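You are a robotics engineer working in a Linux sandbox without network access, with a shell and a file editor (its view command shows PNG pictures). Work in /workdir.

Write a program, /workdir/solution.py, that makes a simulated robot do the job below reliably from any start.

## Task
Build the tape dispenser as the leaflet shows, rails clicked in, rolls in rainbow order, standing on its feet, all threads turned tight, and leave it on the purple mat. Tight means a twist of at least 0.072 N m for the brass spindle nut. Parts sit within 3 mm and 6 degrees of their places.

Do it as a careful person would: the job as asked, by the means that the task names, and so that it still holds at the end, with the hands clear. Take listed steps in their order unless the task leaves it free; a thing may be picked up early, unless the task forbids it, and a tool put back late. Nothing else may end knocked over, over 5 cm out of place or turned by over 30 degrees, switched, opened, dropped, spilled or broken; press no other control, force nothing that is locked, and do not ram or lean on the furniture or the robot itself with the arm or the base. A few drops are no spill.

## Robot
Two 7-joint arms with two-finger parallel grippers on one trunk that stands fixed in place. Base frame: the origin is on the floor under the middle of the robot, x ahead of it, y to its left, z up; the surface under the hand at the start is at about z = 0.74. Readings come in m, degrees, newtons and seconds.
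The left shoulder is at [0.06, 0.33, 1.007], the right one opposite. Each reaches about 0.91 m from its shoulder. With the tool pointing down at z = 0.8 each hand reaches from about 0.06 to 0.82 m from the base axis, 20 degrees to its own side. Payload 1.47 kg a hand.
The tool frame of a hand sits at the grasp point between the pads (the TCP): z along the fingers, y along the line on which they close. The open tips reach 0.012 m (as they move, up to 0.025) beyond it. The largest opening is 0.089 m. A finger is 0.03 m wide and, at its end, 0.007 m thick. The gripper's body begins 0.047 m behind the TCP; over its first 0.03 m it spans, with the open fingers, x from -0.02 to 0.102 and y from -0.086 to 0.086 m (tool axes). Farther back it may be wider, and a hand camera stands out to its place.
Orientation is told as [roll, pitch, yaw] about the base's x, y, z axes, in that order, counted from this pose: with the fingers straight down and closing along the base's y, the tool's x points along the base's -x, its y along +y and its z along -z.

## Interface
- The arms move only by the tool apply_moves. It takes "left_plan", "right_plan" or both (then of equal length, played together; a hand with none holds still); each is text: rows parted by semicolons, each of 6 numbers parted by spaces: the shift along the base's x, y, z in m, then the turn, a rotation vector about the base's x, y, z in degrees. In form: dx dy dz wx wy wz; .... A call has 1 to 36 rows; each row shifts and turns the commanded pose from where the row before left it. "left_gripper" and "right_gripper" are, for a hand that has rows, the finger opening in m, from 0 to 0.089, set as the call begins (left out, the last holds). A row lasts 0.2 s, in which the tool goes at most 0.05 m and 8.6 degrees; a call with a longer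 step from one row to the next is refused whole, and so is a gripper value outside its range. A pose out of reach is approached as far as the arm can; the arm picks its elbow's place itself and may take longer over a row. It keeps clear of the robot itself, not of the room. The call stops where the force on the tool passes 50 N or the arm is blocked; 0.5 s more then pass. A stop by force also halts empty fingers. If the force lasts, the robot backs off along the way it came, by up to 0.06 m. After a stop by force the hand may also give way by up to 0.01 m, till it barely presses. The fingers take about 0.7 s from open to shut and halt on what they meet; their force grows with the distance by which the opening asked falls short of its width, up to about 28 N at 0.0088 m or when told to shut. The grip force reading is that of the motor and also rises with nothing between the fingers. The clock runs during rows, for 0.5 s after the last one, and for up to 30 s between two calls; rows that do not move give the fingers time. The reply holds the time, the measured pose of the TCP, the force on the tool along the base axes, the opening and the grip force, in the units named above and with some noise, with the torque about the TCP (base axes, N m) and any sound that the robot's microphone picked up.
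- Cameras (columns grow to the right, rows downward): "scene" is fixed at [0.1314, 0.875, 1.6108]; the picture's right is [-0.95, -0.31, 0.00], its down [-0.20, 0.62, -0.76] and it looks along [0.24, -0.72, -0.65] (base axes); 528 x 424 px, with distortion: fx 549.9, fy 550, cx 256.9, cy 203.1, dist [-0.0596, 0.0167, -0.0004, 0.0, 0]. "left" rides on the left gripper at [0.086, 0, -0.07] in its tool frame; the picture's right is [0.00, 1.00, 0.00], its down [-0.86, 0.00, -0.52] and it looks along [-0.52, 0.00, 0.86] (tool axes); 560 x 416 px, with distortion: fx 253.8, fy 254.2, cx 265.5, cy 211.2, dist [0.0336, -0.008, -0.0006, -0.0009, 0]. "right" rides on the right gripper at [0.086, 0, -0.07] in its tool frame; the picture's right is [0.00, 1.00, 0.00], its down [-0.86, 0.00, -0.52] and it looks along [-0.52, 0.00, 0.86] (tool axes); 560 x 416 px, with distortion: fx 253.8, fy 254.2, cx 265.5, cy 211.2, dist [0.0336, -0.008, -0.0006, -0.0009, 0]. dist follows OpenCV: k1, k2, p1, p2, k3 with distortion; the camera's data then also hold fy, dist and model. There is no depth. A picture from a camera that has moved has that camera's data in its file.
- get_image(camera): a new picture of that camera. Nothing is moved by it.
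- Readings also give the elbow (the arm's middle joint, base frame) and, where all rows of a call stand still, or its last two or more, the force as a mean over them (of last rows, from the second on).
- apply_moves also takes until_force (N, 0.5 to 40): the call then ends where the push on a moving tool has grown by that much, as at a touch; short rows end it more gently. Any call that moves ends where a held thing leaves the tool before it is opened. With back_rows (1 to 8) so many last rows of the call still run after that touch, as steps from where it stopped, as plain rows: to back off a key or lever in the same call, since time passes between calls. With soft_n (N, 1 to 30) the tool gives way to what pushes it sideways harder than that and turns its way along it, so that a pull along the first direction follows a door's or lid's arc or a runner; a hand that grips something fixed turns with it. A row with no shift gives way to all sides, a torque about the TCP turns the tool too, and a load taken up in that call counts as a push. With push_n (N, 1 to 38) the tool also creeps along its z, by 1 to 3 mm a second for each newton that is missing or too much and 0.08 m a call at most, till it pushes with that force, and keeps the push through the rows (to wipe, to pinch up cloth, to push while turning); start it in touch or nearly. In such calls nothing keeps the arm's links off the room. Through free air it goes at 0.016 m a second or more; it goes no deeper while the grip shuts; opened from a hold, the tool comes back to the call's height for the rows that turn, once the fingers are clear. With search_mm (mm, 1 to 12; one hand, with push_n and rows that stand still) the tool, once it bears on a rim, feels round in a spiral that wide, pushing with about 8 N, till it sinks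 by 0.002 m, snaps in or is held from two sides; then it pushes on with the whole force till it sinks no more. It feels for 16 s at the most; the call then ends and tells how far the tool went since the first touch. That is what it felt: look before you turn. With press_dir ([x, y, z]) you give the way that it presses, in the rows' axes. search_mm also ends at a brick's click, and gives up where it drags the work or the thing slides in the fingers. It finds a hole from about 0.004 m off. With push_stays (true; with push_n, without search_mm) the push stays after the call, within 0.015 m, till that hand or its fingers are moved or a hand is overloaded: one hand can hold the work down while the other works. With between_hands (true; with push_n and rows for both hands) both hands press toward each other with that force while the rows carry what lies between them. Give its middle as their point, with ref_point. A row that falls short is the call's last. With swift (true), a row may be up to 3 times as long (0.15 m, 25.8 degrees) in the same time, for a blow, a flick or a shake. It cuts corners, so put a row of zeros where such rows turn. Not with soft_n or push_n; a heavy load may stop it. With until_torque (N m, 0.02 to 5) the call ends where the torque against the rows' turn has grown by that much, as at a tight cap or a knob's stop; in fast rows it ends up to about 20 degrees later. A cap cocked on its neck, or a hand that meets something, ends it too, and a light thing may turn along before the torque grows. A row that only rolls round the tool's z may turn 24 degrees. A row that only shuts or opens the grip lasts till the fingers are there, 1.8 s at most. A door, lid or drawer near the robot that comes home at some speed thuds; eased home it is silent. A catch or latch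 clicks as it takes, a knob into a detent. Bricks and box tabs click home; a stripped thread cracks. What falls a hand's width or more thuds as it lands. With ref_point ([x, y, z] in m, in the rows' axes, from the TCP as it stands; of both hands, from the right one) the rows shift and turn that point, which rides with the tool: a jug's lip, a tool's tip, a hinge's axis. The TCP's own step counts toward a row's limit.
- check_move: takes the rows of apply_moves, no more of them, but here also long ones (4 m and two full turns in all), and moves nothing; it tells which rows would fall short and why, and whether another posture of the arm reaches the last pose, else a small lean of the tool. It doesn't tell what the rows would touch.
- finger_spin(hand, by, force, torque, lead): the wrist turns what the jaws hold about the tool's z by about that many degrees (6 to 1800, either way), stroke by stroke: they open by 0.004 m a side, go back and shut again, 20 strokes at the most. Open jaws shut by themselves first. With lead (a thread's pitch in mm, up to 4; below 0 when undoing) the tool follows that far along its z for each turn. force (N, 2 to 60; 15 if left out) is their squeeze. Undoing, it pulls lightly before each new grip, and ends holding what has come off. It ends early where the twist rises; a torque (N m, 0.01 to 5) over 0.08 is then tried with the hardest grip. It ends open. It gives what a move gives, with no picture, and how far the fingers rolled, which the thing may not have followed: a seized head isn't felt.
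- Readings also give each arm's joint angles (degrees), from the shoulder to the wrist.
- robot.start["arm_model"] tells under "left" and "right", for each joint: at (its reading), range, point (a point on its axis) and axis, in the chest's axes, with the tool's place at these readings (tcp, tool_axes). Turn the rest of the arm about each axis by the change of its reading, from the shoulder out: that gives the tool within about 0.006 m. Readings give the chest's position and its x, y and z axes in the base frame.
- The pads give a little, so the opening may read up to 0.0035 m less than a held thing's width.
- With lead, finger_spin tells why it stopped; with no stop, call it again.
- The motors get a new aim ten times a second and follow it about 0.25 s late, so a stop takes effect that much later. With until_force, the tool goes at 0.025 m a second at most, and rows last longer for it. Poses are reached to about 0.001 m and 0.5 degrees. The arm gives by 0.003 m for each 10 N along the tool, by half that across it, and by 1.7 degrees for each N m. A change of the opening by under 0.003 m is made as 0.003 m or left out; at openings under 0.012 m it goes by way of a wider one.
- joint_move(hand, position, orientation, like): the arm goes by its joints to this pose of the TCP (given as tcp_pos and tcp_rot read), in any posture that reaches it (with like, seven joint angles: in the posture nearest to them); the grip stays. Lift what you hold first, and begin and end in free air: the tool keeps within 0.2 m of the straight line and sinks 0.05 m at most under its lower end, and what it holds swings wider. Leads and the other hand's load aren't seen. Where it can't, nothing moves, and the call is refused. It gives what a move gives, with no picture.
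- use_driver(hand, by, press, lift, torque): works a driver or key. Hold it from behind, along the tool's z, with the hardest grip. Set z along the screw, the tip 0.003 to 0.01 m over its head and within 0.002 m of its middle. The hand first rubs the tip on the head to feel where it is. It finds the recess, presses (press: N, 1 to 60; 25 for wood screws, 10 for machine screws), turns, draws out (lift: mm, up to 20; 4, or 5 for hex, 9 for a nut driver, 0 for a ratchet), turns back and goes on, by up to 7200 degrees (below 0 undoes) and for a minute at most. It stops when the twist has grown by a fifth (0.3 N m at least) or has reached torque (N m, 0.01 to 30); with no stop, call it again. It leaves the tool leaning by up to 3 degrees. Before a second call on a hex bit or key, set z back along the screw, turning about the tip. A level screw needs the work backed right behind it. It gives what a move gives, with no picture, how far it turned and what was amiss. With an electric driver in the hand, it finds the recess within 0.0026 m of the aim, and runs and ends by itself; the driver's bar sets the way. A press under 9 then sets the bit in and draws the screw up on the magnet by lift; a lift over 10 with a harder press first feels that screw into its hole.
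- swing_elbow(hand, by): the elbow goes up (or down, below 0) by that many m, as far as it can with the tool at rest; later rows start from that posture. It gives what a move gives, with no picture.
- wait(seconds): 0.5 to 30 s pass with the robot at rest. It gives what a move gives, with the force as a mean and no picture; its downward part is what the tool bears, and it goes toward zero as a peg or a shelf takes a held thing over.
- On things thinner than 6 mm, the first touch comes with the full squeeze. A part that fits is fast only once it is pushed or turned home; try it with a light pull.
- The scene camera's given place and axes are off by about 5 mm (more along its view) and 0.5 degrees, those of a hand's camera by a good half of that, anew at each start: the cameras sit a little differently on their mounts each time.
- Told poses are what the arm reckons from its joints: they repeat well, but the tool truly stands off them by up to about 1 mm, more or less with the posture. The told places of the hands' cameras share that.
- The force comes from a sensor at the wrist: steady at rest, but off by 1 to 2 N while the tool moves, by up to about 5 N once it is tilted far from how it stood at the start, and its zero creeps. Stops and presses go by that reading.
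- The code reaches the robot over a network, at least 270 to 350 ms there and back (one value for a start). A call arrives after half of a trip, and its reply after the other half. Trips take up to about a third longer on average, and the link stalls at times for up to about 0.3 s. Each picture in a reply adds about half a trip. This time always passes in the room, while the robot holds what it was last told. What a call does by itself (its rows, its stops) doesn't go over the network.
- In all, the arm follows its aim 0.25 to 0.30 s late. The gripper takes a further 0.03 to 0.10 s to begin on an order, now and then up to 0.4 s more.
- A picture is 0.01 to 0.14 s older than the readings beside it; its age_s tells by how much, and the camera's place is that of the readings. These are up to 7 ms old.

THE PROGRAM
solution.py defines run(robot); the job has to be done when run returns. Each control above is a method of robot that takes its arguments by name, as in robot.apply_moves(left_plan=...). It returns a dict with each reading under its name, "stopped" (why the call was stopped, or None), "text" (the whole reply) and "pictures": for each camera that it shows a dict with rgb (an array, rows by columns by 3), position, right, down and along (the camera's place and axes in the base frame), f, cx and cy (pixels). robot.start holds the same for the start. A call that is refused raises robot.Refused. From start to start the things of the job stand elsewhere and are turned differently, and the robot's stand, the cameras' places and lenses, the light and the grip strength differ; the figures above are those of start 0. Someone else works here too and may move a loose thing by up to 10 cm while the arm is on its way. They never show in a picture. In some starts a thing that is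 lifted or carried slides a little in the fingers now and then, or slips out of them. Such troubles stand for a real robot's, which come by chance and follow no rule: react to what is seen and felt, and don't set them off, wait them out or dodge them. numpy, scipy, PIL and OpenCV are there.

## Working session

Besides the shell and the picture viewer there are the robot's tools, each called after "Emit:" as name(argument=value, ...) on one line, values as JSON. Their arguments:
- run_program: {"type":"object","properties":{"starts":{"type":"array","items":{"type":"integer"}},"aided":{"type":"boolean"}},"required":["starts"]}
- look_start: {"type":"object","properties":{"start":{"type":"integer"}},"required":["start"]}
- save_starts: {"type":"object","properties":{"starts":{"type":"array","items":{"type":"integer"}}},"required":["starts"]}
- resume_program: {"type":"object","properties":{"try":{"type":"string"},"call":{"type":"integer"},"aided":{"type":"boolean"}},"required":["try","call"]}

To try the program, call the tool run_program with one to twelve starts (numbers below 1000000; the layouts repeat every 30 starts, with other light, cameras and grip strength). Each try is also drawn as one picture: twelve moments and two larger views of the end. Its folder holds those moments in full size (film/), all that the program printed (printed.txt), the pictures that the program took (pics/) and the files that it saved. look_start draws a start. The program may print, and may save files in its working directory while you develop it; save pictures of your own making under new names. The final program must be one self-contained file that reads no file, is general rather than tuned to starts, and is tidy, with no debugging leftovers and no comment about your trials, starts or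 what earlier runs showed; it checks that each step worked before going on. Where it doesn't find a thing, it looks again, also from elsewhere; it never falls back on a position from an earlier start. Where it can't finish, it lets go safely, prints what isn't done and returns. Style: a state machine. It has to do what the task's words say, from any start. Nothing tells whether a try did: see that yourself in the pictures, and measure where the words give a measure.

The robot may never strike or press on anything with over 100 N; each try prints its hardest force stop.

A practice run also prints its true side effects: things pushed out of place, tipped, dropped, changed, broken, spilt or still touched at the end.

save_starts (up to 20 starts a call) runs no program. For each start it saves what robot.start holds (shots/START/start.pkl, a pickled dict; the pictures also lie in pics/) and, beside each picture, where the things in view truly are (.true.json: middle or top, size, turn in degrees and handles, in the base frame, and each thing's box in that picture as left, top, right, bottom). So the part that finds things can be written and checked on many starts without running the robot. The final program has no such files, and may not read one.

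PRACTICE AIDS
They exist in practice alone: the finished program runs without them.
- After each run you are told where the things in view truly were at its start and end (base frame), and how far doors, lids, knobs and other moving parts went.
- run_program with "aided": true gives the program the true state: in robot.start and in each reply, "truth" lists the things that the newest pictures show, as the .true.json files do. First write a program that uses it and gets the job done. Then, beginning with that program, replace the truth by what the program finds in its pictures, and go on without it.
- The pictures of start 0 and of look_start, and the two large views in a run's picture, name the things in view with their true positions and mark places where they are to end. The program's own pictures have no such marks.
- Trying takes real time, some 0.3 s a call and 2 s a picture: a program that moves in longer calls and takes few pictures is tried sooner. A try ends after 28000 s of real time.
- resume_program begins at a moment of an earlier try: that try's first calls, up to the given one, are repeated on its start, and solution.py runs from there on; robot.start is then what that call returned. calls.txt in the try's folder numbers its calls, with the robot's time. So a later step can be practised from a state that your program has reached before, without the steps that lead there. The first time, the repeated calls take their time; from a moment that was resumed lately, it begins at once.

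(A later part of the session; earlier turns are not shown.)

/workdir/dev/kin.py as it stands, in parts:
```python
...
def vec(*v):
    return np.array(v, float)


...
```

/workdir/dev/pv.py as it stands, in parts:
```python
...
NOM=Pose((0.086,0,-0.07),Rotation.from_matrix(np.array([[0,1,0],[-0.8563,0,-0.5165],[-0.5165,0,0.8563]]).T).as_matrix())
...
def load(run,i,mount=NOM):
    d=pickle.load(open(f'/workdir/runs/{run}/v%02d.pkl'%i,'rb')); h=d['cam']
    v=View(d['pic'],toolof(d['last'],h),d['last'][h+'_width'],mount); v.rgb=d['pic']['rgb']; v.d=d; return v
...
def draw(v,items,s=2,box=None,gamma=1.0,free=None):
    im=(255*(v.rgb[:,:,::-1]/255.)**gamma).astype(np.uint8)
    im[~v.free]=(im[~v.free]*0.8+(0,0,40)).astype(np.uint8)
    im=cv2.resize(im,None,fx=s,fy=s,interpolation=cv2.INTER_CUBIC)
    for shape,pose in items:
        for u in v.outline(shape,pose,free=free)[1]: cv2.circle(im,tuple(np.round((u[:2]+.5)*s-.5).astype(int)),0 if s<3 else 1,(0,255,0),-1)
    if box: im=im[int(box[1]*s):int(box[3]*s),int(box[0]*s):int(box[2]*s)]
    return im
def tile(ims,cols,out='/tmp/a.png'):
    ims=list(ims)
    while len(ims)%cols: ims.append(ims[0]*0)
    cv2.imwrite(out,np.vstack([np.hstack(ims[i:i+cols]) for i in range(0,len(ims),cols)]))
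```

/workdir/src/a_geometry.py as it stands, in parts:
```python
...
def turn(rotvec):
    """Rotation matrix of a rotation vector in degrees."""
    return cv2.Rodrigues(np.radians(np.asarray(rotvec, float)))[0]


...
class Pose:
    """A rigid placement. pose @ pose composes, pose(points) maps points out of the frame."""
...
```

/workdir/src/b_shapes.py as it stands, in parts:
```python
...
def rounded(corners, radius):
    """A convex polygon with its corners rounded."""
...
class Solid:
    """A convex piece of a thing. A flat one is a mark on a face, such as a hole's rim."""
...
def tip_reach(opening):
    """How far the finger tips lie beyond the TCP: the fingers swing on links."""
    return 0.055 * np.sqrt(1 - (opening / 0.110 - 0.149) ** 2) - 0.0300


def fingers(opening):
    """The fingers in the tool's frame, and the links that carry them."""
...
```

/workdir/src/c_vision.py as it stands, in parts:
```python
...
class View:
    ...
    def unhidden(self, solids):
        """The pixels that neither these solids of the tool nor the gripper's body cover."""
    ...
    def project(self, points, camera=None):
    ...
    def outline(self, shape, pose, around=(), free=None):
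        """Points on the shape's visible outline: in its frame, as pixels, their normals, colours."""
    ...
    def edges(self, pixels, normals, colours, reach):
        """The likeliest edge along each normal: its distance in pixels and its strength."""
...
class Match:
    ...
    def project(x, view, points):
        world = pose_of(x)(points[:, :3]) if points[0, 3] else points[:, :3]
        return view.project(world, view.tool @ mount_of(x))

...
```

```bash
cd /workdir && cat src/a_geometry.py src/b_shapes.py src/c_vision.py
```

```text
"""Builds the washi tape dispenser with a two-armed robot.

The work is a state machine that follows the leaflet: rails, rolls, end plate, nut, and
then the dispenser is turned onto its feet. Parts are found in the hand cameras' pictures
by fitting their outlines. Lengths are in metres and angles in degrees unless noted.
"""
import cv2
import numpy as np
from scipy.ndimage import gaussian_filter1d
from scipy.spatial import ConvexHull
from scipy.spatial.transform import Rotation

# ----------------------------------------------------------------------------- geometry

EX, EY, EZ = np.eye(3)
TOOL_DOWN = np.diag([-1.0, 1.0, -1.0])


def vec(*values):
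    return np.array(values, float)


def norm(v):
    return np.linalg.norm(v, axis=-1)


def unit(v):
    return v / (norm(v)[..., None] + 1e-12)


def turn(rotvec):
    """Rotation matrix of a rotation vector in degrees."""
    return cv2.Rodrigues(np.radians(np.asarray(rotvec, float)))[0]


def rotvec_of(R):
    return Rotation.from_matrix(R).as_rotvec(degrees=True)


def wrap(angle, period=360.0):
    return (angle + period / 2) % period - period / 2


def bearing(v):
    return float(np.degrees(np.arctan2(v[1], v[0])))


def angle_between(a, b):
    return float(np.degrees(np.arccos(np.clip(unit(a) @ unit(b), -1, 1))))


def tool_axes(side, lean=0.0):
    """The tool pointing down with its camera at the bearing side, fingers leaning that way."""
    return turn(EZ * (side + 180)) @ TOOL_DOWN @ turn(EY * lean)


class Pose:
    """A rigid placement. pose @ pose composes, pose(points) maps points out of the frame."""

    def __init__(self, p=(0, 0, 0), R=np.eye(3)):
        self.p, self.R = np.array(p, float), np.array(R, float)

    def __call__(self, points):
        return np.asarray(points, float) @ self.R.T + self.p

    def __matmul__(self, other):
        return Pose(self(other.p), self.R @ other.R)

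    def inverse(self):
        return Pose(-self.p @ self.R, self.R.T)

    def shifted(self, shift):
        return Pose(self.p + shift, self.R)

    def raised(self, height):
        return self.shifted(EZ * height)

    def turned(self, rotvec, pivot=None):
        R, pivot = turn(rotvec), self.p if pivot is None else pivot
        return Pose(pivot + R @ (self.p - pivot), R @ self.R)

    @property
    def axis(self):
        return self.R[:, 2]

    @property
    def yaw(self):
        return bearing(self.R[:, 0])


# ------------------------------------------------------------------------------- shapes

MAT_TOP = 0.752
PLATE_THICK = 0.012
RAIL_HOLES = (vec(0.033, -0.015, 0), vec(-0.033, -0.015, 0))
FOOT_EDGE, HEAD_EDGE = -0.030, 0.024
SPINDLE_SHOULDER, SPINDLE_TOP = 0.120, 0.141
RAIL_LENGTH, RAIL_SEAT, RAIL_PITCH = 0.126, 0.004, 0.056
BLOCK_TOP = 0.036
ROLL_RADIUS, ROLL_HEIGHT = 0.020, 0.015
NUT_HEIGHT = 0.014
RAINBOW = ("red", "orange", "yellow", "green", "teal", "blue", "purple")

# Middle and half width of hue, and least saturation, in a picture balanced on the mat.
COLOURS = {
    "red": (354, 15, 0.30), "orange": (26, 11, 0.36), "yellow": (51, 13, 0.26),
    "green": (112, 32, 0.18), "teal": (178, 22, 0.20), "blue": (226, 20, 0.28),
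    "purple": (272, 20, 0.30), "wood": (17, 16, 0.22), "brass": (41, 17, 0.40),
}


def ring(radius, z, at=(0.0, 0.0), n=36):
    a = np.arange(n) * 2 * np.pi / n
    return np.c_[at[0] + radius * np.cos(a), at[1] + radius * np.sin(a), np.full(n, z)]


def rounded(corners, radius):
    """A convex polygon with its corners rounded."""
    corners, points = np.array(corners, float), []
    for i, corner in enumerate(corners):
        a, b = unit(corners[i - 1] - corner), unit(corners[(i + 1) % len(corners)] - corner)
        half = np.arccos(a @ b) / 2
        middle = corner + unit(a + b) * radius / np.sin(half)
        first, last = (corner + d * radius / np.tan(half) - middle for d in (a, b))
        points += [middle + radius * unit(first + (last - first) * t) for t in np.linspace(0, 1, 5)]
    return np.array(points)


class Solid:
    """A convex piece of a thing. A flat one is a mark on a face, such as a hole's rim."""

    def __init__(self, vertices, colour=None, flat=False):
        self.vertices, self.colour, self.flat = np.array(vertices, float), colour, flat
        if not flat:
            self.planes = np.unique(np.round(ConvexHull(self.vertices).equations, 6), axis=0)

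    def crossing(self, eye, points):
        """Whether the rays from eye (at 0) through points (at 1) meet the solid, and where."""
        gap = self.planes[:, :3] @ eye + self.planes[:, 3] + 1e-4
        rate = (points - eye) @ self.planes[:, :3].T
        t = -gap / np.where(np.abs(rate) < 1e-12, 1e-12, rate)
        enter = np.where(rate < 0, t, -np.inf).max(1)
        leave = np.where(rate >= 0, t, np.inf).min(1)
        return (enter < leave) & (leave > 0), enter

    def moved(self, pose):
        return Solid(pose(self.vertices), self.colour, self.flat)


def lathe(profile, colour=None, at=(0.0, 0.0)):
    return Solid(np.vstack([ring(r, z, at) for r, z in profile]), colour)


def disc(radius, z, colour=None, at=(0.0, 0.0)):
    return Solid(ring(radius, z, at), colour, flat=True)


def prism(outline, low, high, colour=None):
    return Solid(np.vstack([np.c_[outline, np.full(len(outline), z)] for z in (low, high)]), colour)


def box(xs, ys, zs, colour=None):
    return Solid([(x, y, z) for x in xs for y in ys for z in zs], colour)


def placed(shape, pose):
    return [solid.moved(pose) for solid in shape]


PLATE_OUTLINE = rounded([(-0.050, FOOT_EDGE), (0.050, FOOT_EDGE), (0.046, -0.006), (0.018, HEAD_EDGE),
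                         (-0.018, HEAD_EDGE), (-0.046, -0.006)], 0.0047)
SIDE = [prism(PLATE_OUTLINE, 0, PLATE_THICK, "wood")] + [disc(0.0052, PLATE_THICK, "hole", h) for h in RAIL_HOLES]
END_PLATE = SIDE + [disc(0.0059, PLATE_THICK, "hole")]
FRAME = SIDE + [lathe([(0.0115, PLATE_THICK), (0.0115, 0.1167), (0.010, 0.1185)], "wood"),
                lathe([(0.005, 0.1185), (0.005, 0.1306), (0.004, 0.1316)], "wood"),
                lathe([(0.003, 0.1316), (0.003, SPINDLE_TOP - 0.001), (0.002, SPINDLE_TOP)], "brass")]
RAIL = [lathe([(0.006, 0.008), (0.006, 0.116)]),
        lathe([(0.004, 0.116), (0.004, 0.123), (0.0026, RAIL_LENGTH)]),
        lathe([(0.003, 0.0), (0.004, 0.002), (0.004, 0.008)])]
BLOCK = [box((-0.015, 0.015), (-0.05, 0.05), (0, BLOCK_TOP), "wood")]
NUT = [lathe([(0.0108, 0), (0.0108, NUT_HEIGHT - 0.0008), (0.010, NUT_HEIGHT)], "brass")]
ROLLS = {colour: [lathe([(ROLL_RADIUS, 0), (ROLL_RADIUS, ROLL_HEIGHT)], colour)] for colour in RAINBOW}

FULL_OPEN = 0.089


def tip_reach(opening):
    """How far the finger tips lie beyond the TCP: the fingers swing on links."""
    return 0.055 * np.sqrt(1 - (opening / 0.110 - 0.149) ** 2) - 0.0300


def fingers(opening):
    """The fingers in the tool's frame, and the links that carry them."""
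    tip, blades, links = tip_reach(opening), [], []
    face = rounded([(-0.015, tip - 0.040), (0.015, tip - 0.040), (0.015, tip - 0.001), (-0.015, tip - 0.001)], 0.003)
    for sign in (-1, 1):
        def across(*depths):
            return [sign * (opening / 2 + d) for d in depths]
        blades += [Solid([(x, y, z) for x, z in face for y in across(0, 0.002)], "dark"),
                   box((-0.016, 0.016), across(0.002, 0.007), (tip - 0.040, tip), "dark"),
                   box((-0.016, 0.016), across(0.002, 0.0095), (tip - 0.040, tip - 0.017), "dark")]
        knuckle = [(y, z) for y in across(0.002, 0.030) for z in (tip - 0.050, tip - 0.036)]
        root = [(sign * y, -0.065) for y in (0.005, 0.075)]
        links.append(Solid([(x, y, z) for x in (-0.02, 0.02) for y, z in knuckle + root]))
    return blades, links


# ------------------------------------------------------------------------------- vision

MAT_COLOUR = vec(0.78, 0.70, 0.84)


class View:
    """One picture of a hand's camera, which sits at mount in the frame of the tool."""

    def __init__(self, picture, tool, opening, mount):
        self.tool, self.opening, self.mount = tool, opening, mount
        self.focal = vec(picture["f"], picture.get("fy", picture["f"]))
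        self.centre = vec(picture["cx"], picture["cy"])
        self.dist = np.array(picture.get("dist", np.zeros(5)), float)
        rgb = picture["rgb"].astype(np.float32) / 255
        self.size = vec(rgb.shape[1], rgb.shape[0])
        self.light = rgb ** 2.2
        smooth = cv2.GaussianBlur(rgb, (0, 0), 0.8)
        r, g, b = cv2.split(smooth)
        lilac = (b > 1.02 * g) & (b < 1.4 * g) & (r > 0.97 * g) & (r < 1.3 * g) & (g > 0.3) & (b < 0.99)
        lilac[int(0.9 * len(lilac)):] = False
        mat = np.median(smooth[lilac], 0) if lilac.mean() > 0.02 else MAT_COLOUR
        self.hue, self.saturation, self.value = cv2.split(
            cv2.cvtColor((smooth * MAT_COLOUR / mat).astype(np.float32), cv2.COLOR_RGB2HSV))
        self.masks = {}
        self.free = self.unhidden(sum(fingers(opening), []))

    @property
    def camera(self):
        return self.tool @ self.mount

    def unhidden(self, solids):
        """The pixels that neither these solids of the tool nor the gripper's body cover."""
        body = box((-0.03, 0.036), (-0.04, 0.04), (-0.066, -0.060))
        hidden = np.zeros(self.hue.shape, np.uint8)
        for solid in solids + [body]:
            cv2.fillConvexPoly(hidden, cv2.convexHull(self.project(self.tool(solid.vertices)).round().astype(np.int32)), 1)
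        hidden = cv2.dilate(hidden, np.ones((7, 7)))
        hidden[:4] = hidden[:, :4] = hidden[:, -4:] = hidden[int(0.92 * len(hidden)):] = 1
        return hidden == 0

    def project(self, points, camera=None):
        camera = camera or self.camera
        c = (points - camera.p) @ camera.R
        depth = np.maximum(c[..., 2], 1e-3)
        x, y = np.clip(c[..., 0] / depth, -1.8, 1.8), np.clip(c[..., 1] / depth, -1.8, 1.8)
        k1, k2, p1, p2, k3 = self.dist
        r2 = x * x + y * y
        gain = 1 + r2 * (k1 + r2 * (k2 + r2 * k3))
        u = x * gain + 2 * p1 * x * y + p2 * (r2 + 2 * x * x)
        v = y * gain + p1 * (r2 + 2 * y * y) + 2 * p2 * x * y
        return np.stack([u, v], -1) * self.focal + self.centre

    def on_level(self, pixels, z):
        """Where the rays of these pixels meet the height z."""
        K = np.array([[self.focal[0], 0, self.centre[0]], [0, self.focal[1], self.centre[1]], [0, 0, 1]])
        xy = cv2.undistortPoints(np.asarray(pixels, float).reshape(-1, 1, 2), K, self.dist).reshape(-1, 2)
        camera = self.camera
        rays = np.c_[xy, np.ones(len(xy))] @ camera.R.T
        return camera.p + rays * ((z - camera.p[2]) / np.minimum(rays[:, 2], -1e-3))[:, None]

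    def at(self, image, pixels):
        index = np.clip(np.round(pixels), 0, self.size - 1).astype(int)
        return image[index[..., 1], index[..., 0]]

    def mask(self, colour):
        if colour not in self.masks:
            if colour == "dark":
                mask = (self.value < 0.33) & (self.saturation * self.value < 0.09)
            elif colour == "mat":
                mask = (np.abs(wrap(self.hue - 280)) < 50) & (self.saturation < 0.28) & (self.saturation > 0.06)
                mask &= self.value > 0.3
            else:
                hue, spread, saturation = COLOURS[colour]
                mask = (np.abs(wrap(self.hue - hue)) < spread) & (self.saturation > saturation) & (self.value > 0.1)
            self.masks[colour] = mask.astype(np.float32)
        return self.masks[colour]

    def share(self, colour, points):
        """The share of these points, among those in sight, that show the colour (None: unseen)."""
        pixels = self.project(points)
        seen = self.at(self.free, pixels)
        return float(self.at(self.mask(colour), pixels)[seen].mean()) if seen.mean() > 0.3 else None

    def outline(self, shape, pose, around=(), free=None):
        """Points on the shape's visible outline: in its frame, as pixels, their normals, colours."""
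        camera, found = self.camera, []
        eye = pose.inverse()(camera.p)
        for solid in shape:
            local = (camera.inverse() @ pose)(solid.vertices)
            if local[:, 2].min() < 0.015 or (solid.flat and not self.faces(solid, eye)):
                continue
            first = cv2.convexHull((1000 * local[:, :2] / local[:, 2:]).astype(np.float32), returnPoints=False)[:, 0]
            second = np.roll(first, -1)
            pixels = self.project(pose(solid.vertices))
            sides = pixels[second] - pixels[first]
            ends = np.r_[0, np.cumsum(norm(sides))]
            along = np.arange(1.0, ends[-1], max(2.0, ends[-1] / 150))
            i = np.searchsorted(ends, along) - 1
            part = ((along - ends[i]) / norm(sides)[i])[:, None]
            points = solid.vertices[first[i]] * (1 - part) + solid.vertices[second[i]] * part
            pixels = self.project(pose(points))
            keep = self.at(self.free if free is None else free, pixels)
            for other in shape:
                if other is not solid and not other.flat:
                    met, enter = other.crossing(eye, points)
                    alike = other.colour == solid.colour
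                    keep &= ~(met & (alike | (enter < 0.998)))
            for other in around:
                if not other.flat:
                    met, enter = other.crossing(camera.p, pose(points))
                    keep &= ~(met & (enter < 0.998))
            normals = unit(sides[i]) @ [[0, -1], [1, 0]]
            found.append((points[keep], pixels[keep], normals[keep], np.full(keep.sum(), str(solid.colour), "U8")))
        return [np.concatenate(column) for column in zip(*found)] if found else [np.zeros((0, 3))] * 4

    @staticmethod
    def faces(mark, eye):
        """Whether a flat mark, whose corners run anticlockwise, is seen from its front."""
        a, b, c = mark.vertices[:3]
        return np.cross(b - a, c - b) @ (eye - a) > 0

    def edges(self, pixels, normals, colours, reach):
        """The likeliest edge along each normal: its distance in pixels and its strength."""
        step = 0.25 if reach < 4 else 0.5
        t = np.arange(-reach - 4, reach + 4.01, step)
        sideways = normals @ [[0, 1], [-1, 0]]
        grid = pixels[:, None] + normals[:, None] * t[None, :, None]

        def profile(image, offset=0.0):
            at = (grid + offset * sideways[:, None]).astype(np.float32)
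            return cv2.remap(image, at[..., 0], at[..., 1], cv2.INTER_LINEAR, borderMode=cv2.BORDER_REPLICATE)

        light = sum(profile(self.light, offset) for offset in (-1, 0, 1)) / 3
        change = gaussian_filter1d(light, 0.7 / step, axis=1, order=1) / step
        level = gaussian_filter1d(light, 2.5 / step, axis=1) + 0.004
        shade = (change * unit(level)).sum(2)
        size = norm(change - 0.5 * shade[..., None] * unit(level))
        size = np.where((colours == "hole")[:, None], np.maximum(0.5 * shade, 0), size)
        peak = (size >= np.roll(size, 1, 1)) & (size > np.roll(size, -1, 1)) & (np.abs(t) <= reach)
        strength = size / norm(level) ** 0.55
        merit = np.minimum(strength, 0.08) * peak * np.exp(-0.5 * (t / reach) ** 2)
        for colour in set(colours) - {"None", "hole"}:
            rows, shift = colours == colour, int(2.5 / step)
            inside = gaussian_filter1d(profile(self.mask(colour))[rows], 1 / step, axis=1)
            merit[rows] *= 0.2 + np.clip(np.roll(inside, shift, 1) - np.roll(inside, -shift, 1), 0, 1)
        rows, best = np.arange(len(pixels)), np.clip(merit.argmax(1), 1, len(t) - 2)
        a, b, c = (size[rows, best + k] for k in (-1, 0, 1))
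        fine = np.clip((a - c) / (2 * (a - 2 * b + c) - 1e-12), -1, 1)
        return t[best] + step * fine, np.where(merit[rows, best] > 0, strength[rows, best], 0)


def spread(shift, tilt=0.0, yaw=0.0, height=None):
    """How far a fit may move a thing from its guess: x, y, z and turns about them."""
    return vec(shift, shift, shift if height is None else height, tilt, tilt, yaw)


ON_MAT = spread(0.02, yaw=20, height=0.0)
FIXED = spread(0.0)
MOUNT_SPREAD = spread(0.008, 0.3, 0.3)


class Match:
    """A fitted pose. support is the share of its visible outline that lies on edges."""

    def __init__(self, pose, support, count):
        self.pose, self.support, self.count = pose, support, count

    def good(self, support=0.6, count=25):
        return self.support >= support and self.count >= count


def fit(views, shape, guess, freedom, reaches=(8, 5, 3, 2, 1.5), around=(), axes=np.eye(3), pivot=(0, 0, 0)):
    """Fit a shape's outline to the edges in the views. freedom counts in axes, about the shape's pivot."""
    pivot = guess(pivot)

    def pose_of(x):
        return guess.turned(axes @ (x[3:] * freedom[3:]), pivot).shifted(axes @ (x[:3] * freedom[:3]))

    def trace(x):
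        return [(view,) + tuple(view.outline(shape, pose_of(x), around)) for view in views]

    x, support, count = settle(trace, lambda x, view, points: view.project(pose_of(x)(points)), freedom > 0, reaches)
    return Match(pose_of(x), support, count)


def settle(trace, project, active, reaches):
    """Move the unknowns x, each of prior spread 1, until the traced outlines lie on edges."""
    x, support, count = np.zeros(len(active)), 0.0, 0
    steps = np.eye(len(x))[active] * 1e-3
    for reach in reaches:
        errors, slopes, strengths = [], [], []
        for view, points, pixels, normals, colours in trace(x):
            if len(points):
                distance, strength = view.edges(pixels, normals, colours, reach)
                errors.append(distance)
                strengths.append(strength)
                moves = [((project(x + s, view, points) - pixels) * normals).sum(1) / 1e-3 for s in steps]
                slopes.append(np.array(moves).reshape(len(steps), len(points)).T)
        if not errors:
            return x, 0.0, 0
        error, J, strength = np.concatenate(errors), np.vstack(slopes), np.concatenate(strengths)
        trust, move = np.clip(strength / 0.025, 0, 1) ** 2, np.zeros(len(steps))
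        for width in np.geomspace(reach, max(reach / 5, 0.35), 6):
            weight = trust / (1 + ((error - J @ move) / width) ** 2) ** 2 / max(width, 1.0) ** 2
            move = np.linalg.solve((J.T * weight) @ J + np.eye(len(steps)), J.T @ (weight * error) - x[active])
        x[active] += move
        support, count = float(np.mean((np.abs(error - J @ move) < 0.8) & (strength > 0.008))), len(error)
    return x, support, count


def calibrate(views, shape=None, guess=None):
    """Find where the views' camera sits on the tool: from the fingers and, if given, a thing on the mat."""
    mount = views[0].mount
    freedom = np.r_[MOUNT_SPREAD, FIXED if shape is None else spread(0.01, yaw=5, height=0.003)]

    def mount_of(x):
        return mount @ Pose(x[:3] * freedom[:3], turn(x[3:6] * freedom[3:6]))

    def pose_of(x):
        return guess.turned(x[9:] * freedom[9:]).shifted(x[6:9] * freedom[6:9])

    def trace(x):
        traces = []
        for view in views:
            view.mount = mount_of(x)
            blades, links = fingers(view.opening)
            points, *rest = view.outline(blades, view.tool, free=view.unhidden(links))
            traces.append((view, np.c_[view.tool(points), np.zeros(len(points))], *rest))
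            if shape is not None:
                points, *rest = view.outline(shape, pose_of(x))
                traces.append((view, np.c_[points, np.ones(len(points))], *rest))
        return traces

    def project(x, view, points):
        world = pose_of(x)(points[:, :3]) if points[0, 3] else points[:, :3]
        return view.project(world, view.tool @ mount_of(x))

    reaches = (24, 16, 10, 6, 4, 2.5, 1.5, 1.5) if shape is None else (4, 2.5, 1.5, 1.5)
    x, support, count = settle(trace, project, freedom > 0, reaches)
    for view in views:
        view.mount = mount_of(x)
        view.free = view.unhidden(sum(fingers(view.opening), []))
    return Match(mount_of(x), support, count), None if shape is None else pose_of(x)
```

```bash
cd /workdir && cat dev/kin.py dev/lib1.py dev/pv.py; head -c 1500 dev/model0.py
```

```text
import numpy as np
import cv2
from scipy.spatial.transform import Rotation

EX, EY, EZ = np.eye(3)
TOOL_DOWN = np.diag([-1.0, 1.0, -1.0])


def vec(*v):
    return np.array(v, float)


def unit(v):
    return v / (np.linalg.norm(v, axis=-1, keepdims=True) + 1e-12)


def turn(rotvec):
    """Rotation matrix of a rotation vector in radians."""
    return cv2.Rodrigues(np.asarray(rotvec, float))[0]


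def rotvec_of(R):
    return Rotation.from_matrix(R).as_rotvec()


def rot_z(deg):
    return turn(EZ * np.radians(deg))


def wrap(deg, period=360.0):
    return (deg + period / 2) % period - period / 2


def tool_axes(yaw, lean=0.0):
    """Tool turned by yaw, its fingers leaning towards the camera's side by lean."""
    return rot_z(yaw) @ TOOL_DOWN @ turn(EY * np.radians(lean))


class Kinematics:
    """One arm's joint chain, from the model that the robot tells."""

    def __init__(self, model, chest, side):
        self.at = np.array(model["at"])
        self.limits = np.array(model["range"])
        self.points = np.array(model["point"]) + chest
        self.axes = unit(np.array(model["axis"]))
        self.tcp = np.array(model["tcp"]) + chest
        self.tool = Rotation.from_matrix(np.array(model["tool_axes"]).T).as_matrix()
        self.side = side
        self.shoulder = self.points[0]

    def forward(self, q):
        R, t = np.eye(3), np.zeros(3)
        points, axes = [], []
        for a, p, d in zip(self.axes, self.points, np.radians(q - self.at)):
            points.append(R @ p + t)
            axes.append(R @ a)
            step = turn(a * d)
            t = t + R @ (p - step @ p)
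            R = R @ step
        return R @ self.tcp + t, R @ self.tool, np.array(points), np.array(axes)

    def solve(self, p, R, seed, swivel=0.0):
        """Joint angles for a pose with joint 3 held at swivel, or None."""
        q = np.array(seed, float)
        q[2] = swivel
        free = [0, 1, 3, 4, 5, 6]
        for _ in range(60):
            tp, tR, points, axes = self.forward(q)
            err = np.r_[p - tp, 0.3 * rotvec_of(R @ tR.T)]
            if np.linalg.norm(err) < 2e-4:
                q[6] = wrap(q[6])
                return q
            J = np.hstack([np.cross(axes, tp - points), 0.3 * axes])[free].T
            dq = np.degrees(np.linalg.solve(J.T @ J + 1e-4 * np.eye(6), J.T @ err))
            q[free] += dq * min(1.0, 25.0 / np.abs(dq).max())
            q[3] = np.clip(q[3], 25.0, 180.0) if False else q[3]
        return None
import pickle
class B:
    def __init__(s,robot):
        s.r=robot; s.last=robot.start; s.k=0
        try: s.model=robot.start['arm_model']
        except KeyError: s.model=ARM_MODEL
        s.K={h:Kinematics(s.model[h],np.array(robot.start['chest position']),1 if h=='left' else -1) for h in ('left','right')}
    def pose(s,h): return np.array(s.last[h+'_tcp_pos']),Rotation.from_euler('xyz',s.last[h+'_tcp_rot'],degrees=True).as_matrix()@TOOL_DOWN
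    def show(s,h,tag=''):
        L=s.last
        extra=[l for l in L['text'].split('\n') if not l.startswith(('left_','right_','chest','time',"left joints","right joints"))]
        extra=[e[:150] for e in extra if not e.startswith('stopped in row')]
        print(tag,h[0],L[h+'_tcp_pos'],L[h+'_tcp_rot'],'F',L[h+'_wrist_force'],'T',L[h+'_torque'],'w',L[h+'_width'],L[h+'_grip_force'],(L['stopped'] or '')[:75],'t',L['time'],extra or '')
    def jm(s,h,p,R):
        p=np.array(p,float); k=s.K[h]
        head=np.degrees(np.arctan2(*(p-k.shoulder)[1::-1]))
        q=k.solve(p,R,vec(-k.side*head,10,0,120,0,50,0))
        rpy=Rotation.from_matrix(R@TOOL_DOWN).as_euler('xyz',degrees=True)
        s.last=s.r.joint_move(hand=h,position=list(map(float,p)),orientation=list(map(float,rpy)),like=list(map(float,q)))
        s.show(h,'jm %s'%np.round(p,4)); print('     q',np.round(q,1),s.last[h+'_joint angles'])
    def rows(s,h,rows,grip=None,tag='rows',**kw):
        a={h+'_plan':';'.join(' '.join('%.6f'%v for v in r) for r in rows)}
        if grip is not None: a[h+'_gripper']=grip
        a.update(kw)
        s.last=s.r.apply_moves(**a)
        s.show(h,tag)
        return s.last
    def go(s,h,p,R=None,grip=None,step=0.04,astep=8,still=0,**kw):
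        p0,Ra=s.pose(h)
        if R is None: R=Ra
        d=np.array(p)-p0; w=np.degrees(rotvec_of(R@Ra.T))
        n=int(max(1,np.ceil(np.linalg.norm(d)/step),np.ceil(np.linalg.norm(w)/astep)))
        return s.rows(h,[np.r_[d,w]/n]*n+[np.zeros(6)]*still,grip,'go %s'%np.round(p,4),**kw)
    def grip(s,h,w,n=4): return s.rows(h,[np.zeros(6)]*n,w,'grip %.4f'%w)
    def pic(s,c,name=None):
        r=s.r.get_image(camera=c)
        p=r['pictures'][c]
        if name is None: name='v%02d'%s.k; s.k+=1
        pickle.dump(dict(pic=p,cam=c,last={k:v for k,v in s.last.items() if k!='pictures'},truth=r.get('truth'),other={k:v for k,v in r.items() if k!='pictures'}),open(name+'.pkl','wb'))
        print('pic',name)
        return p
import pickle,glob,json,os,sys,time
for _f in sorted(glob.glob('/workdir/src/[a-d]_*.py')): exec(compile(open(_f).read(),_f,'exec'))
np.set_printoptions(precision=4,suppress=True,linewidth=170)
NOM=Pose((0.086,0,-0.07),Rotation.from_matrix(np.array([[0,1,0],[-0.8563,0,-0.5165],[-0.5165,0,0.8563]]).T).as_matrix())
def toolof(L,h): return Pose(L[h+'_tcp_pos'],Rotation.from_euler('xyz',L[h+'_tcp_rot'],degrees=True).as_matrix()@TOOL_DOWN)
def load(run,i,mount=NOM):
    d=pickle.load(open(f'/workdir/runs/{run}/v%02d.pkl'%i,'rb')); h=d['cam']
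    v=View(d['pic'],toolof(d['last'],h),d['last'][h+'_width'],mount); v.rgb=d['pic']['rgb']; v.d=d; return v
def startview(s,h):
    d=pickle.load(open(f'/workdir/shots/{s}/start.pkl','rb'))
    v=View(d['pictures'][h],toolof(d,h),d[h+'_width'],NOM); v.rgb=d['pictures'][h]['rgb']; return v
def mstr(m):
    e=NOM.inverse()@m; return '%s %s'%(np.round(e.p*1000,2),np.round(rotvec_of(e.R),2))
def draw(v,items,s=2,box=None,gamma=1.0,free=None):
    im=(255*(v.rgb[:,:,::-1]/255.)**gamma).astype(np.uint8)
    im[~v.free]=(im[~v.free]*0.8+(0,0,40)).astype(np.uint8)
    im=cv2.resize(im,None,fx=s,fy=s,interpolation=cv2.INTER_CUBIC)
    for shape,pose in items:
        for u in v.outline(shape,pose,free=free)[1]: cv2.circle(im,tuple(np.round((u[:2]+.5)*s-.5).astype(int)),0 if s<3 else 1,(0,255,0),-1)
    if box: im=im[int(box[1]*s):int(box[3]*s),int(box[0]*s):int(box[2]*s)]
    return im
def tile(ims,cols,out='/tmp/a.png'):
    ims=list(ims)
    while len(ims)%cols: ims.append(ims[0]*0)
    cv2.imwrite(out,np.vstack([np.hstack(ims[i:i+cols]) for i in range(0,len(ims),cols)]))
ARM_MODEL={'left': {'at': [27.31, -6.37, 1.92, 110.46, 0.21, 75.93, -150.81], 'range': [[-175.0, 175.0], [-116.0, 118.0], [-175.0, 175.0], [-3.0, 181.0], [-175.0, 175.0], [-95.0, 178.0], [-175.0, 175.0]], 'point': [[0.06, 0.33, 0.0], [0.06, 0.33, 0.0], [0.0311, 0.3449, 0.2912], [0.0766, 0.3194, 0.297], [0.383, 0.1481, 0.2888], [0.383, 0.1481, 0.2888], [0.4494, 0.111, 0.1917]], 'axis': [[0.0, 0.0, -1.0], [0.4588, 0.8885, 0.0], [0.0986, -0.0509, -0.9938], [0.4882, 0.8727, 0.0037], [-0.8469, 0.4727, 0.2435], [0.4874, 0.8732, 0.0002], [0.0002, -0.0004, 1.0]], 'slides': [False, False, False, False, False, False, False], 'tcp': [0.4493, 0.1111, 0.0419], 'tool_axes': [[-1.0, -0.0003, 0.0002], [-0.0003, 1.0, 0.0004],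 [-0.0002, 0.0004, -1.0]]}, 'right': {'at': [60.6, -38.95, -38.45, 126.05, -23.06, 86.59, -149.67], 'range': [[-175.0, 175.0], [-116.0, 118.0], [-175.0, 175.0], [-3.0, 181.0], [-175.0, 175.0], [-95.0, 178.0], [-175.0, 175.0]], 'point': [[0.06, -0.33, 0.0], [0.06, -0.33, 0.0], [-0.0304, -0.4905, 0.2279], [0.0137, -0.4786, 0.2537], [0.3277, -0.3299, 0.3045], [0.3277, -0.3299, 0.3045], [0.3933, -0.2915, 0.2075]], 'axis': [[0.0, 0.0, 1.0], [-0.8712, 0.491, 0.0], [-0.3087, -0.5477, 0.7777], [-0.4449, 0.8058, 0.3909], [0.8614, 0.5045, -0.0596], [-0.5054, 0.8629, -0.0001], [-0.0001, -0.0002, -1.0]], 'slides': [False, False, False, False, False, False, False], 'tcp': [0.3933, -0.2915, 0.0577], 'tool_axes': [[-1.0, -0.0006, 0.0001], [-0.0006, 1.0, -0.0002], [-0.0001, -0.0002, -1.0
```

```bash
cd /workdir && cat dev/e3.py dev/e4.py dev/e5.py; ls runs/005_start0 runs/006_start0 shots/3 shots/3/pics; cat shots/0/pics/000_right.true.json | head -60
```

```text
def run(robot):
    b=B(robot)
    Z=np.zeros(6)
    b.jm('left',[0.30,0.42,1.0],tool_axes(180))
    b.jm('right',[0.432,-0.179,0.95],tool_axes(180))
    b.rows('right',[Z]); b.rows('right',[Z]*3)
    for i in range(4): b.rows('right',[vec(0.0005,0,0,0,0,0)],tag='+x.5')
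    for i in range(4): b.rows('right',[vec(-0.0005,0,0,0,0,0)],tag='-x.5')
    for i in range(3): b.rows('right',[vec(0,0.0005,0,0,0,0)],tag='+y.5')
    for i in range(3): b.rows('right',[vec(0,-0.0005,0,0,0,0)],tag='-y.5')
    for i in range(3): b.rows('right',[vec(0,0,0,0,0.2,0)],tag='+p.2')
    for i in range(3): b.rows('right',[vec(0,0,0,0,-0.2,0)],tag='-p.2')
    def shot(p,yaw,lean=0,c='right',j=False):
        (b.jm if j else b.go)(c,p,tool_axes(yaw,lean))
        b.rows(c,[Z]*2)
        b.pic(c)
    for yaw in (0,-60,-120,-180,-240,-300): shot([0.432,-0.179,0.92],yaw,j=yaw==0)
    b.go('right',[0.389,-0.36,0.93],tool_axes(-270))
    for yaw in (-270,-180,-90,-20): shot([0.389,-0.36,0.80],yaw)
    shot([0.404,-0.477,0.79],-90)
    shot([0.404,-0.477,0.79],-150)
    b.go('right',[0.404,-0.477,0.93],tool_axes(-90))
    for yaw in (-40,-90,-180,-270): shot([0.512,-0.42,0.92],yaw)
    b.go('right',[0.43,-0.42,0.95],tool_axes(-180))
    shot([0.42,-0.42,0.86],-40,-25,j=True)
    b.go('right',[0.40,-0.42,0.97],tool_axes(-40))
    b.go('right',[0.40,-0.179,0.97],tool_axes(0))
    shot([0.385,-0.179,0.93],0,-20)
    b.go('right',[0.40,-0.179,0.97],tool_axes(0))
    b.jm('right',[0.30,-0.42,1.0],tool_axes(180))
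    for yaw in (90,180,270,360): shot([0.43,0.10,0.82],yaw,c='left',j=yaw==90)
    for w in (0.06,0.04,0.02,0.01,0.0):
        b.grip('left',w,6); b.pic('left')
def run(robot):
    b=B(robot)
    Z=np.zeros(6); h='right'
    F=vec(0.4311,-0.176,0.752); RF=rot_z(2.3); Bk=vec(0.5114,-0.4229,0.752)
    b.jm('left',[0.30,0.42,1.0],tool_axes(180))
    for k,(s,yaw) in enumerate(((1,-205),(-1,-300))):
        r=Bk+RF@vec(0,s*0.028,0)
        b.jm(h,r+vec(0,0,0.19),tool_axes(-180))
        b.go(h,r+vec(0,0,0.115),tool_axes(-180),grip=0.035,still=2)
        b.pic(h)
        b.grip(h,0.0,5)
        b.pic(h)
        b.go(h,r+vec(0,0,0.125),step=0.005,still=2)
        b.go(h,r+vec(0,0,0.19),step=0.02,still=2)
        b.pic(h)
        t=F+RF@vec(s*0.033,-0.015,0)
        b.go(h,t+vec(0,-0.06,0.19),tool_axes(yaw))
        b.go(h,t+vec(0,0,0.19),tool_axes(yaw))
        b.go(h,t+vec(0,0,0.128),tool_axes(yaw),still=2)
        b.pic(h)
        b.rows(h,[vec(0,0,-0.002,0,0,0)]*10,until_force=4)
        b.rows(h,[Z]*3)
        b.pic(h)
        for i in range(3):
            b.rows(h,[vec(0,0,-0.002,0,0,0)]*10,until_force=8)
            b.rows(h,[Z]*3)
        b.pic(h)
        b.rows(h,[vec(0,0,0.001,0,0,0)]*6+[Z]*3)
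        b.grip(h,0.03,4)
        b.go(h,t+vec(0,0,0.19))
        b.pic(h)
def run(robot):
    b=B(robot)
    Z=np.zeros(6); h='right'
    F=vec(0.4311,-0.176,0.752); RF=rot_z(2.3); Bk=vec(0.5114,-0.4229,0.752)
    for f in (12,16,20,25,30,35):
        L=b.rows(h,[vec(0,0,-0.002,0,0,0)]*12,until_force=f)
        if 'click' in L['text']: print(L['text']); break
    b.rows(h,[Z]*3)
    b.rows(h,[vec(0,0,0.001,0,0,0)]*2+[Z]*3)
    b.grip(h,0.03,4)
    b.go(h,b.pose(h)[0]+vec(0,0,0.07))
    b.pic(h)
    s=-1;yaw=-300
    r=Bk+RF@vec(0,s*0.028,0)
    b.jm(h,r+vec(0,0,0.19),tool_axes(-180))
    b.go(h,r+vec(0,0,0.115),tool_axes(-180),grip=0.035,still=2)
    b.grip(h,0.0,5)
    b.go(h,r+vec(0,0,0.19),step=0.02,still=2)
    t=F+RF@vec(s*0.033,-0.015,0)
    b.go(h,t+vec(0,-0.06,0.19),tool_axes(yaw))
    b.go(h,t+vec(0,0,0.19),tool_axes(yaw))
    b.go(h,t+vec(0.002,0,0.126),tool_axes(yaw),still=2)
    b.pic(h)
    L=b.rows(h,[Z]*3,push_n=30,search_mm=4); print(L['text'])
    b.rows(h,[Z]*3)
    b.pic(h)
    b.grip(h,0.03,4)
    b.go(h,t+vec(0,0,0.19))
    b.pic(h)
runs/005_start0:
calls.txt
film
film.png
pics
printed.txt
solution.py
v00.pkl
v01.pkl
v02.pkl
v03.pkl
v04.pkl
v05.pkl
v06.pkl
v07.pkl
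v08.pkl
v09.pkl
v10.pkl
v11.pkl
v12.pkl
v13.pkl
v14.pkl
v15.pkl
v16.pkl
v17.pkl
v18.pkl
v19.pkl
v20.pkl
v21.pkl
v22.pkl
v23.pkl
v24.pkl
v25.pkl
v26.pkl

runs/006_start0:
calls.txt
film
film.png
pics
printed.txt
solution.py
v00.pkl
v01.pkl
v02.pkl
v03.pkl
v04.pkl
v05.pkl
v06.pkl
v07.pkl
v08.pkl
v09.pkl
v10.pkl
v11.pkl
v12.pkl
v13.pkl

shots/3:
pics
start.pkl

shots/3/pics:
000_left.json
000_left.png
000_left.true.json
000_right.json
000_right.png
000_right.true.json
000_scene.json
000_scene.png
000_scene.true.json
{"time_s": 0.0, "things": [{"name": "purple mat", "top": [0.386, -0.177, 0.752], "size": [0.79, 0.36], "yaw": -88.0}, {"name": "dispenser frame", "centre": [0.432, -0.179, 0.822], "size": [0.054, 0.098, 0.141], "yaw": -88.0, "tilt": 0, "foot_top_z": [0.752, 0.893], "box": [317, 121, 374, 196]}, {"name": "red washi roll", "centre": [0.386, -0.042, 0.759], "size": [0.04, 0.04, 0.015], "yaw": 92.0, "tilt": 0, "foot_top_z": [0.752, 0.767], "box": [421, 106, 457, 139]}, {"name": "orange washi roll", "centre": [0.465, 0.101, 0.759], "size": [0.04, 0.04, 0.015], "yaw": 92.0, "tilt": 0, "foot_top_z": [0.752, 0.767], "box": [495, 160, 531, 188]}, {"name": "yellow washi roll", "centre": [0.38, 0.098, 0.759], "size": [0.04, 0.04, 0.015], "yaw": 92.0, "tilt": 0, "foot_top_z": [0.752, 0.767], "box": [520, 101, 563, 134]}, {"name": "green washi roll", "centre": [0.471, -0.039, 0.759], "size": [0.04, 0.04, 0.015], "yaw": 92.0, "tilt": 0, "foot_top_z": [0.752, 0.767], "box": [406, 164, 438, 191]}, {"name": "teal washi roll", "centre": [0.468, 0.031, 0.759], "size": [0.04, 0.04, 0.015], "yaw": 92.0, "tilt": 0, "foot_top_z": [0.752, 0.767], "box": [450, 162, 484, 189]}, {"name": "blue washi roll", "centre": [0.377, 0.167, 0.759], "size": [0.04, 0.04, 0.015], "yaw": 92.0, "tilt":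 0, "foot_top_z": [0.752, 0.767]}, {"name": "purple washi roll", "centre": [0.462, 0.171, 0.759], "size": [0.04, 0.04, 0.015], "yaw": 92.0, "tilt": 0, "foot_top_z": [0.752, 0.767], "box": [540, 159, 562, 186]}, {"name": "end plate", "centre": [0.389, -0.36, 0.758], "size": [0.054, 0.098, 0.012], "yaw": -88.0, "tilt": 0, "foot_top_z": [0.752, 0.764], "box": [192, 87, 237, 159]}, {"name": "tape rail", "centre": [0.511, -0.395, 0.819], "size": [0.012, 0.012, 0.126], "yaw": 92.0, "tilt": 0, "foot_top_z": [0.756, 0.882], "box": [181, 205, 205, 247]}, {"name": "tape rail", "centre": [0.513, -0.45, 0.819], "size": [0.012, 0.012, 0.126], "yaw": 92.0, "tilt": 0, "foot_top_z": [0.756, 0.882], "box": [138, 205, 170, 248]}, {"name": "brass spindle nut", "centre": [0.404, -0.477, 0.759], "size": [0.022, 0.021, 0.014], "yaw": 92.0, "tilt": 0, "foot_top_z": [0.752, 0.766], "box": [128, 126, 148, 144]}, {"name": "black washi roll", "centre": [0.383, 0.028, 0.759], "size": [0.04, 0.04, 0.015], "yaw": 92.0, "tilt": 0, "foot_top_z": [0.752, 0.767], "box": [470, 104, 510, 136]}, {"name": "purple project board", "centre": [0.386, -0.177, 0.764], "size": [0.8, 0.37, 0.048], "yaw": -88.0, "tilt": 0, "foot_top_z": [0.74, 0.788], "box": [9, -11, 564, 234]}, {"name": "dispenser leaflet", "centre": [0.761, -0.065, 0.873], "size": [0.42, 0.193, 0.265], "yaw": -102.0, "tilt": 0, "foot_top_z": [0.74, 1.005], "box": [265, 246, 514, 398]}]}
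```

View /workdir/start0/pics/000_scene.png

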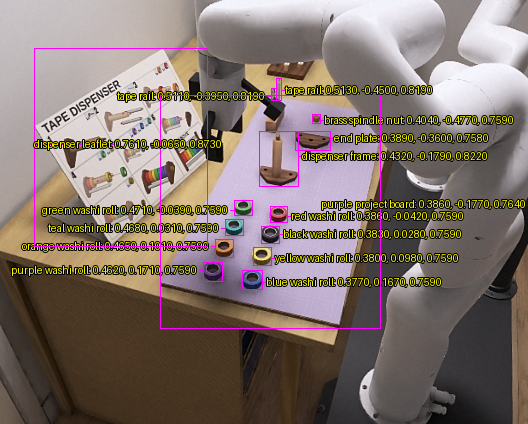

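View /workdir/start0/pics/000_right.png

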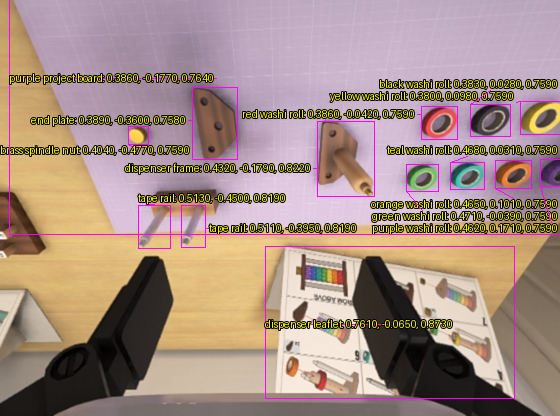

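```bash
cd /workdir && cat > /tmp/t1.py <<'E'
exec(open('/workdir/dev/pv.py').read())
M=NOM@Pose(vec(1.1,-0.92,-7.39)/1000,turn([-0.30,0.19,-0.06]))
v=load('005_start0',7,M)
bl,li=fingers(v.opening)
a=draw(v,[(bl,v.tool)],5,(60,240,200,400),0.45,free=v.unhidden(li))
b=draw(v,[(bl,v.tool)],5,(345,240,485,400),0.45,free=v.unhidden(li))
tile([a,b],2)
E
python /tmp/t1.py
```

```text
(no output)
```

View /tmp/a.png

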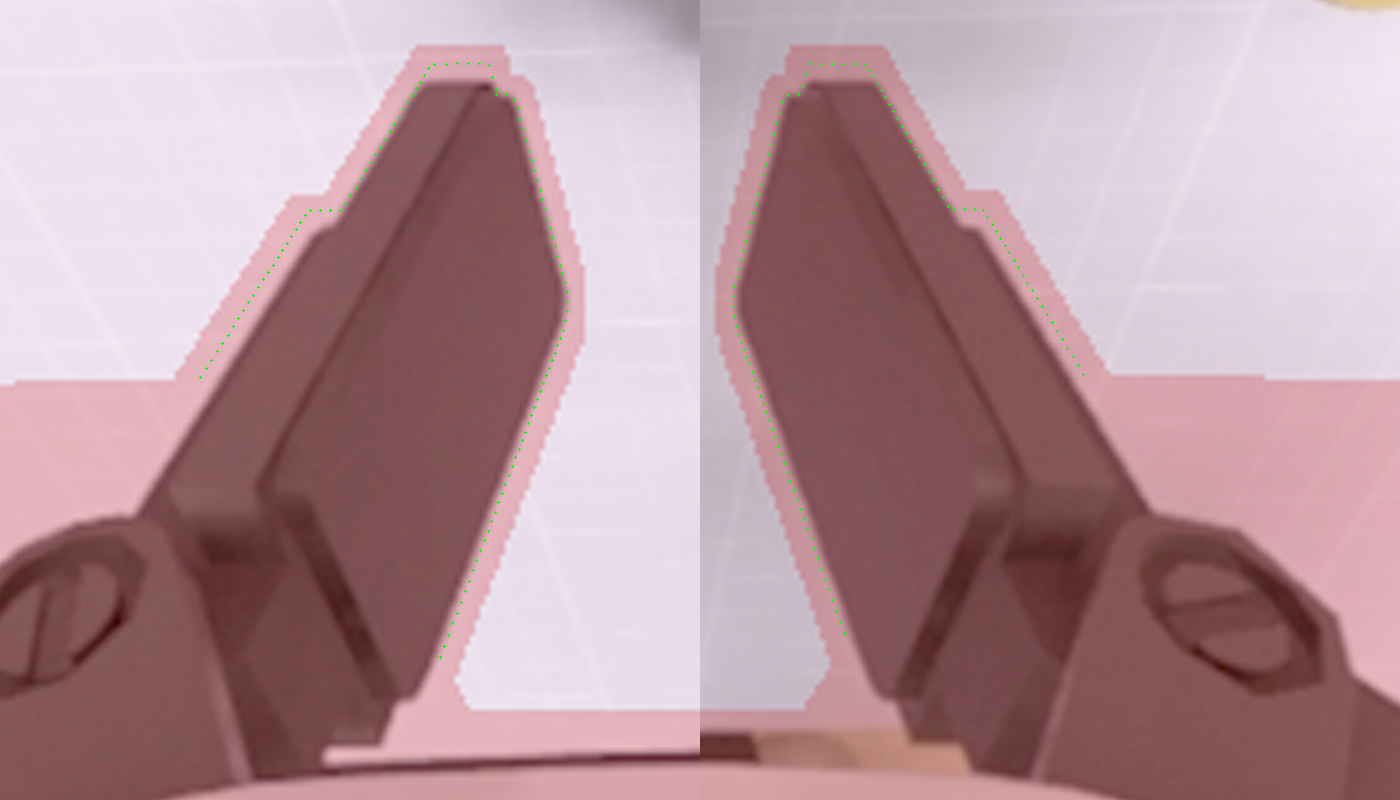

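```bash
cd /workdir && cat > /tmp/t2.py <<'E'
exec(open('/workdir/dev/pv.py').read())
M=NOM@Pose(vec(1.1,-0.92,-7.39)/1000,turn([-0.30,0.19,-0.06]))
vs=[load('005_start0',i,M) for i in (6,7,8,10,11)]
names='px ptip pr bx btip br bth sx sth stip gap'.split()
P0=vec(15,1,3,16,0,3,7,14,9.5,18,0)
def fing(opening,P):
    px,ptip,pr,bx,btip,br,bth,sx,sth,stip,gap=P/1000
    tip=tip_reach(opening); out=[]
    def face(x,t,r): return rounded([(-x, tip - 0.040), (x, tip - 0.040), (x, tip - t), (-x, tip - t)], r)
    for sign in (-1,1):
        ac=lambda *d:[sign*(opening/2+gap+k) for k in d]
        out+=[Solid([(x,y,z) for x,z in face(px,ptip,pr) for y in ac(0,0.002)],'dark'),
              Solid([(x,y,z) for x,z in face(bx,btip,br) for y in ac(0.002,bth)],'dark'),
              box((-sx,sx),ac(0.002,sth),(tip-0.04,tip-stip),'dark')]
    return out
def sd(v,P,pix):
    # signed distance of pixels to union silhouette
    best=np.full(len(pix),-1e9)
    for s in fing(v.opening,P):
        h=cv2.convexHull(v.project(v.tool(s.vertices)).astype(np.float32))
        best=np.maximum(best,[cv2.pointPolygonTest(h,(float(a),float(b)),True) for a,b in pix])
    return best
P=P0.copy()
from scipy.optimize import least_squares
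for reach in (6,4,2.5,1.5):
    E=[]
    for v in vs:
        li=fingers(v.opening)[1]
        pts,pix,n,c=v.outline(fing(v.opening,P),v.tool,free=v.unhidden(li))
        d,s=v.edges(pix,n,c,reach)
        E.append((pix+n*d[:,None])[s>0.03])
    r=least_squares(lambda P:np.r_[np.concatenate([sd(v,P,e) for v,e in zip(vs,E)]),(P-P0)/3],P,loss='soft_l1',f_scale=0.3,diff_step=None,x_scale=1,jac=lambda P:np.array([(np.r_[np.concatenate([sd(v,P+dp,e) for v,e in zip(vs,E)]),(P+dp-P0)/3]-np.r_[np.concatenate([sd(v,P,e) for v,e in zip(vs,E)]),(P-P0)/3])/0.05 for dp in np.eye(len(P))*0.05]).T,max_nfev=8)
    P=r.x; print(dict(zip(names,np.round(P,2).tolist())),np.sqrt(np.mean(r.fun**2)))
v=vs[1]; li=fingers(v.opening)[1]; bl=fing(v.opening,P)
a=draw(v,[(bl,v.tool)],5,(60,240,200,400),0.45,free=v.unhidden(li))
b=draw(v,[(bl,v.tool)],5,(345,240,485,400),0.45,free=v.unhidden(li))
tile([a,b],2)
E
time python /tmp/t2.py
```

```text
{'px': 14.85, 'ptip': 0.6, 'pr': 3.09, 'bx': 15.41, 'btip': -0.77, 'br': 3.43, 'bth': 7.41, 'sx': 13.93, 'sth': 9.73, 'stip': 16.9, 'gap': 0.2} 0.21164712174197906
{'px': 14.92, 'ptip': 0.54, 'pr': 3.22, 'bx': 15.52, 'btip': -0.96, 'br': 3.92, 'bth': 7.3, 'sx': 6.18, 'sth': 15.19, 'stip': 9.42, 'gap': 0.23} 0.2040317893566428
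{'px': 14.88, 'ptip': 0.56, 'pr': 3.33, 'bx': 15.51, 'btip': -0.91, 'br': 3.82, 'bth': 7.33, 'sx': 6.25, 'sth': 15.15, 'stip': 9.68, 'gap': 0.22} 0.20565440712769417
{'px': 14.92, 'ptip': 0.54, 'pr': 3.25, 'bx': 15.66, 'btip': -0.96, 'br': 4.17, 'bth': 7.22, 'sx': 6.24, 'sth': 15.15, 'stip': 9.59, 'gap': 0.23} 0.2039967523740899
real	0m12.584s
user	0m14.672s
sys	0m0.144s
```

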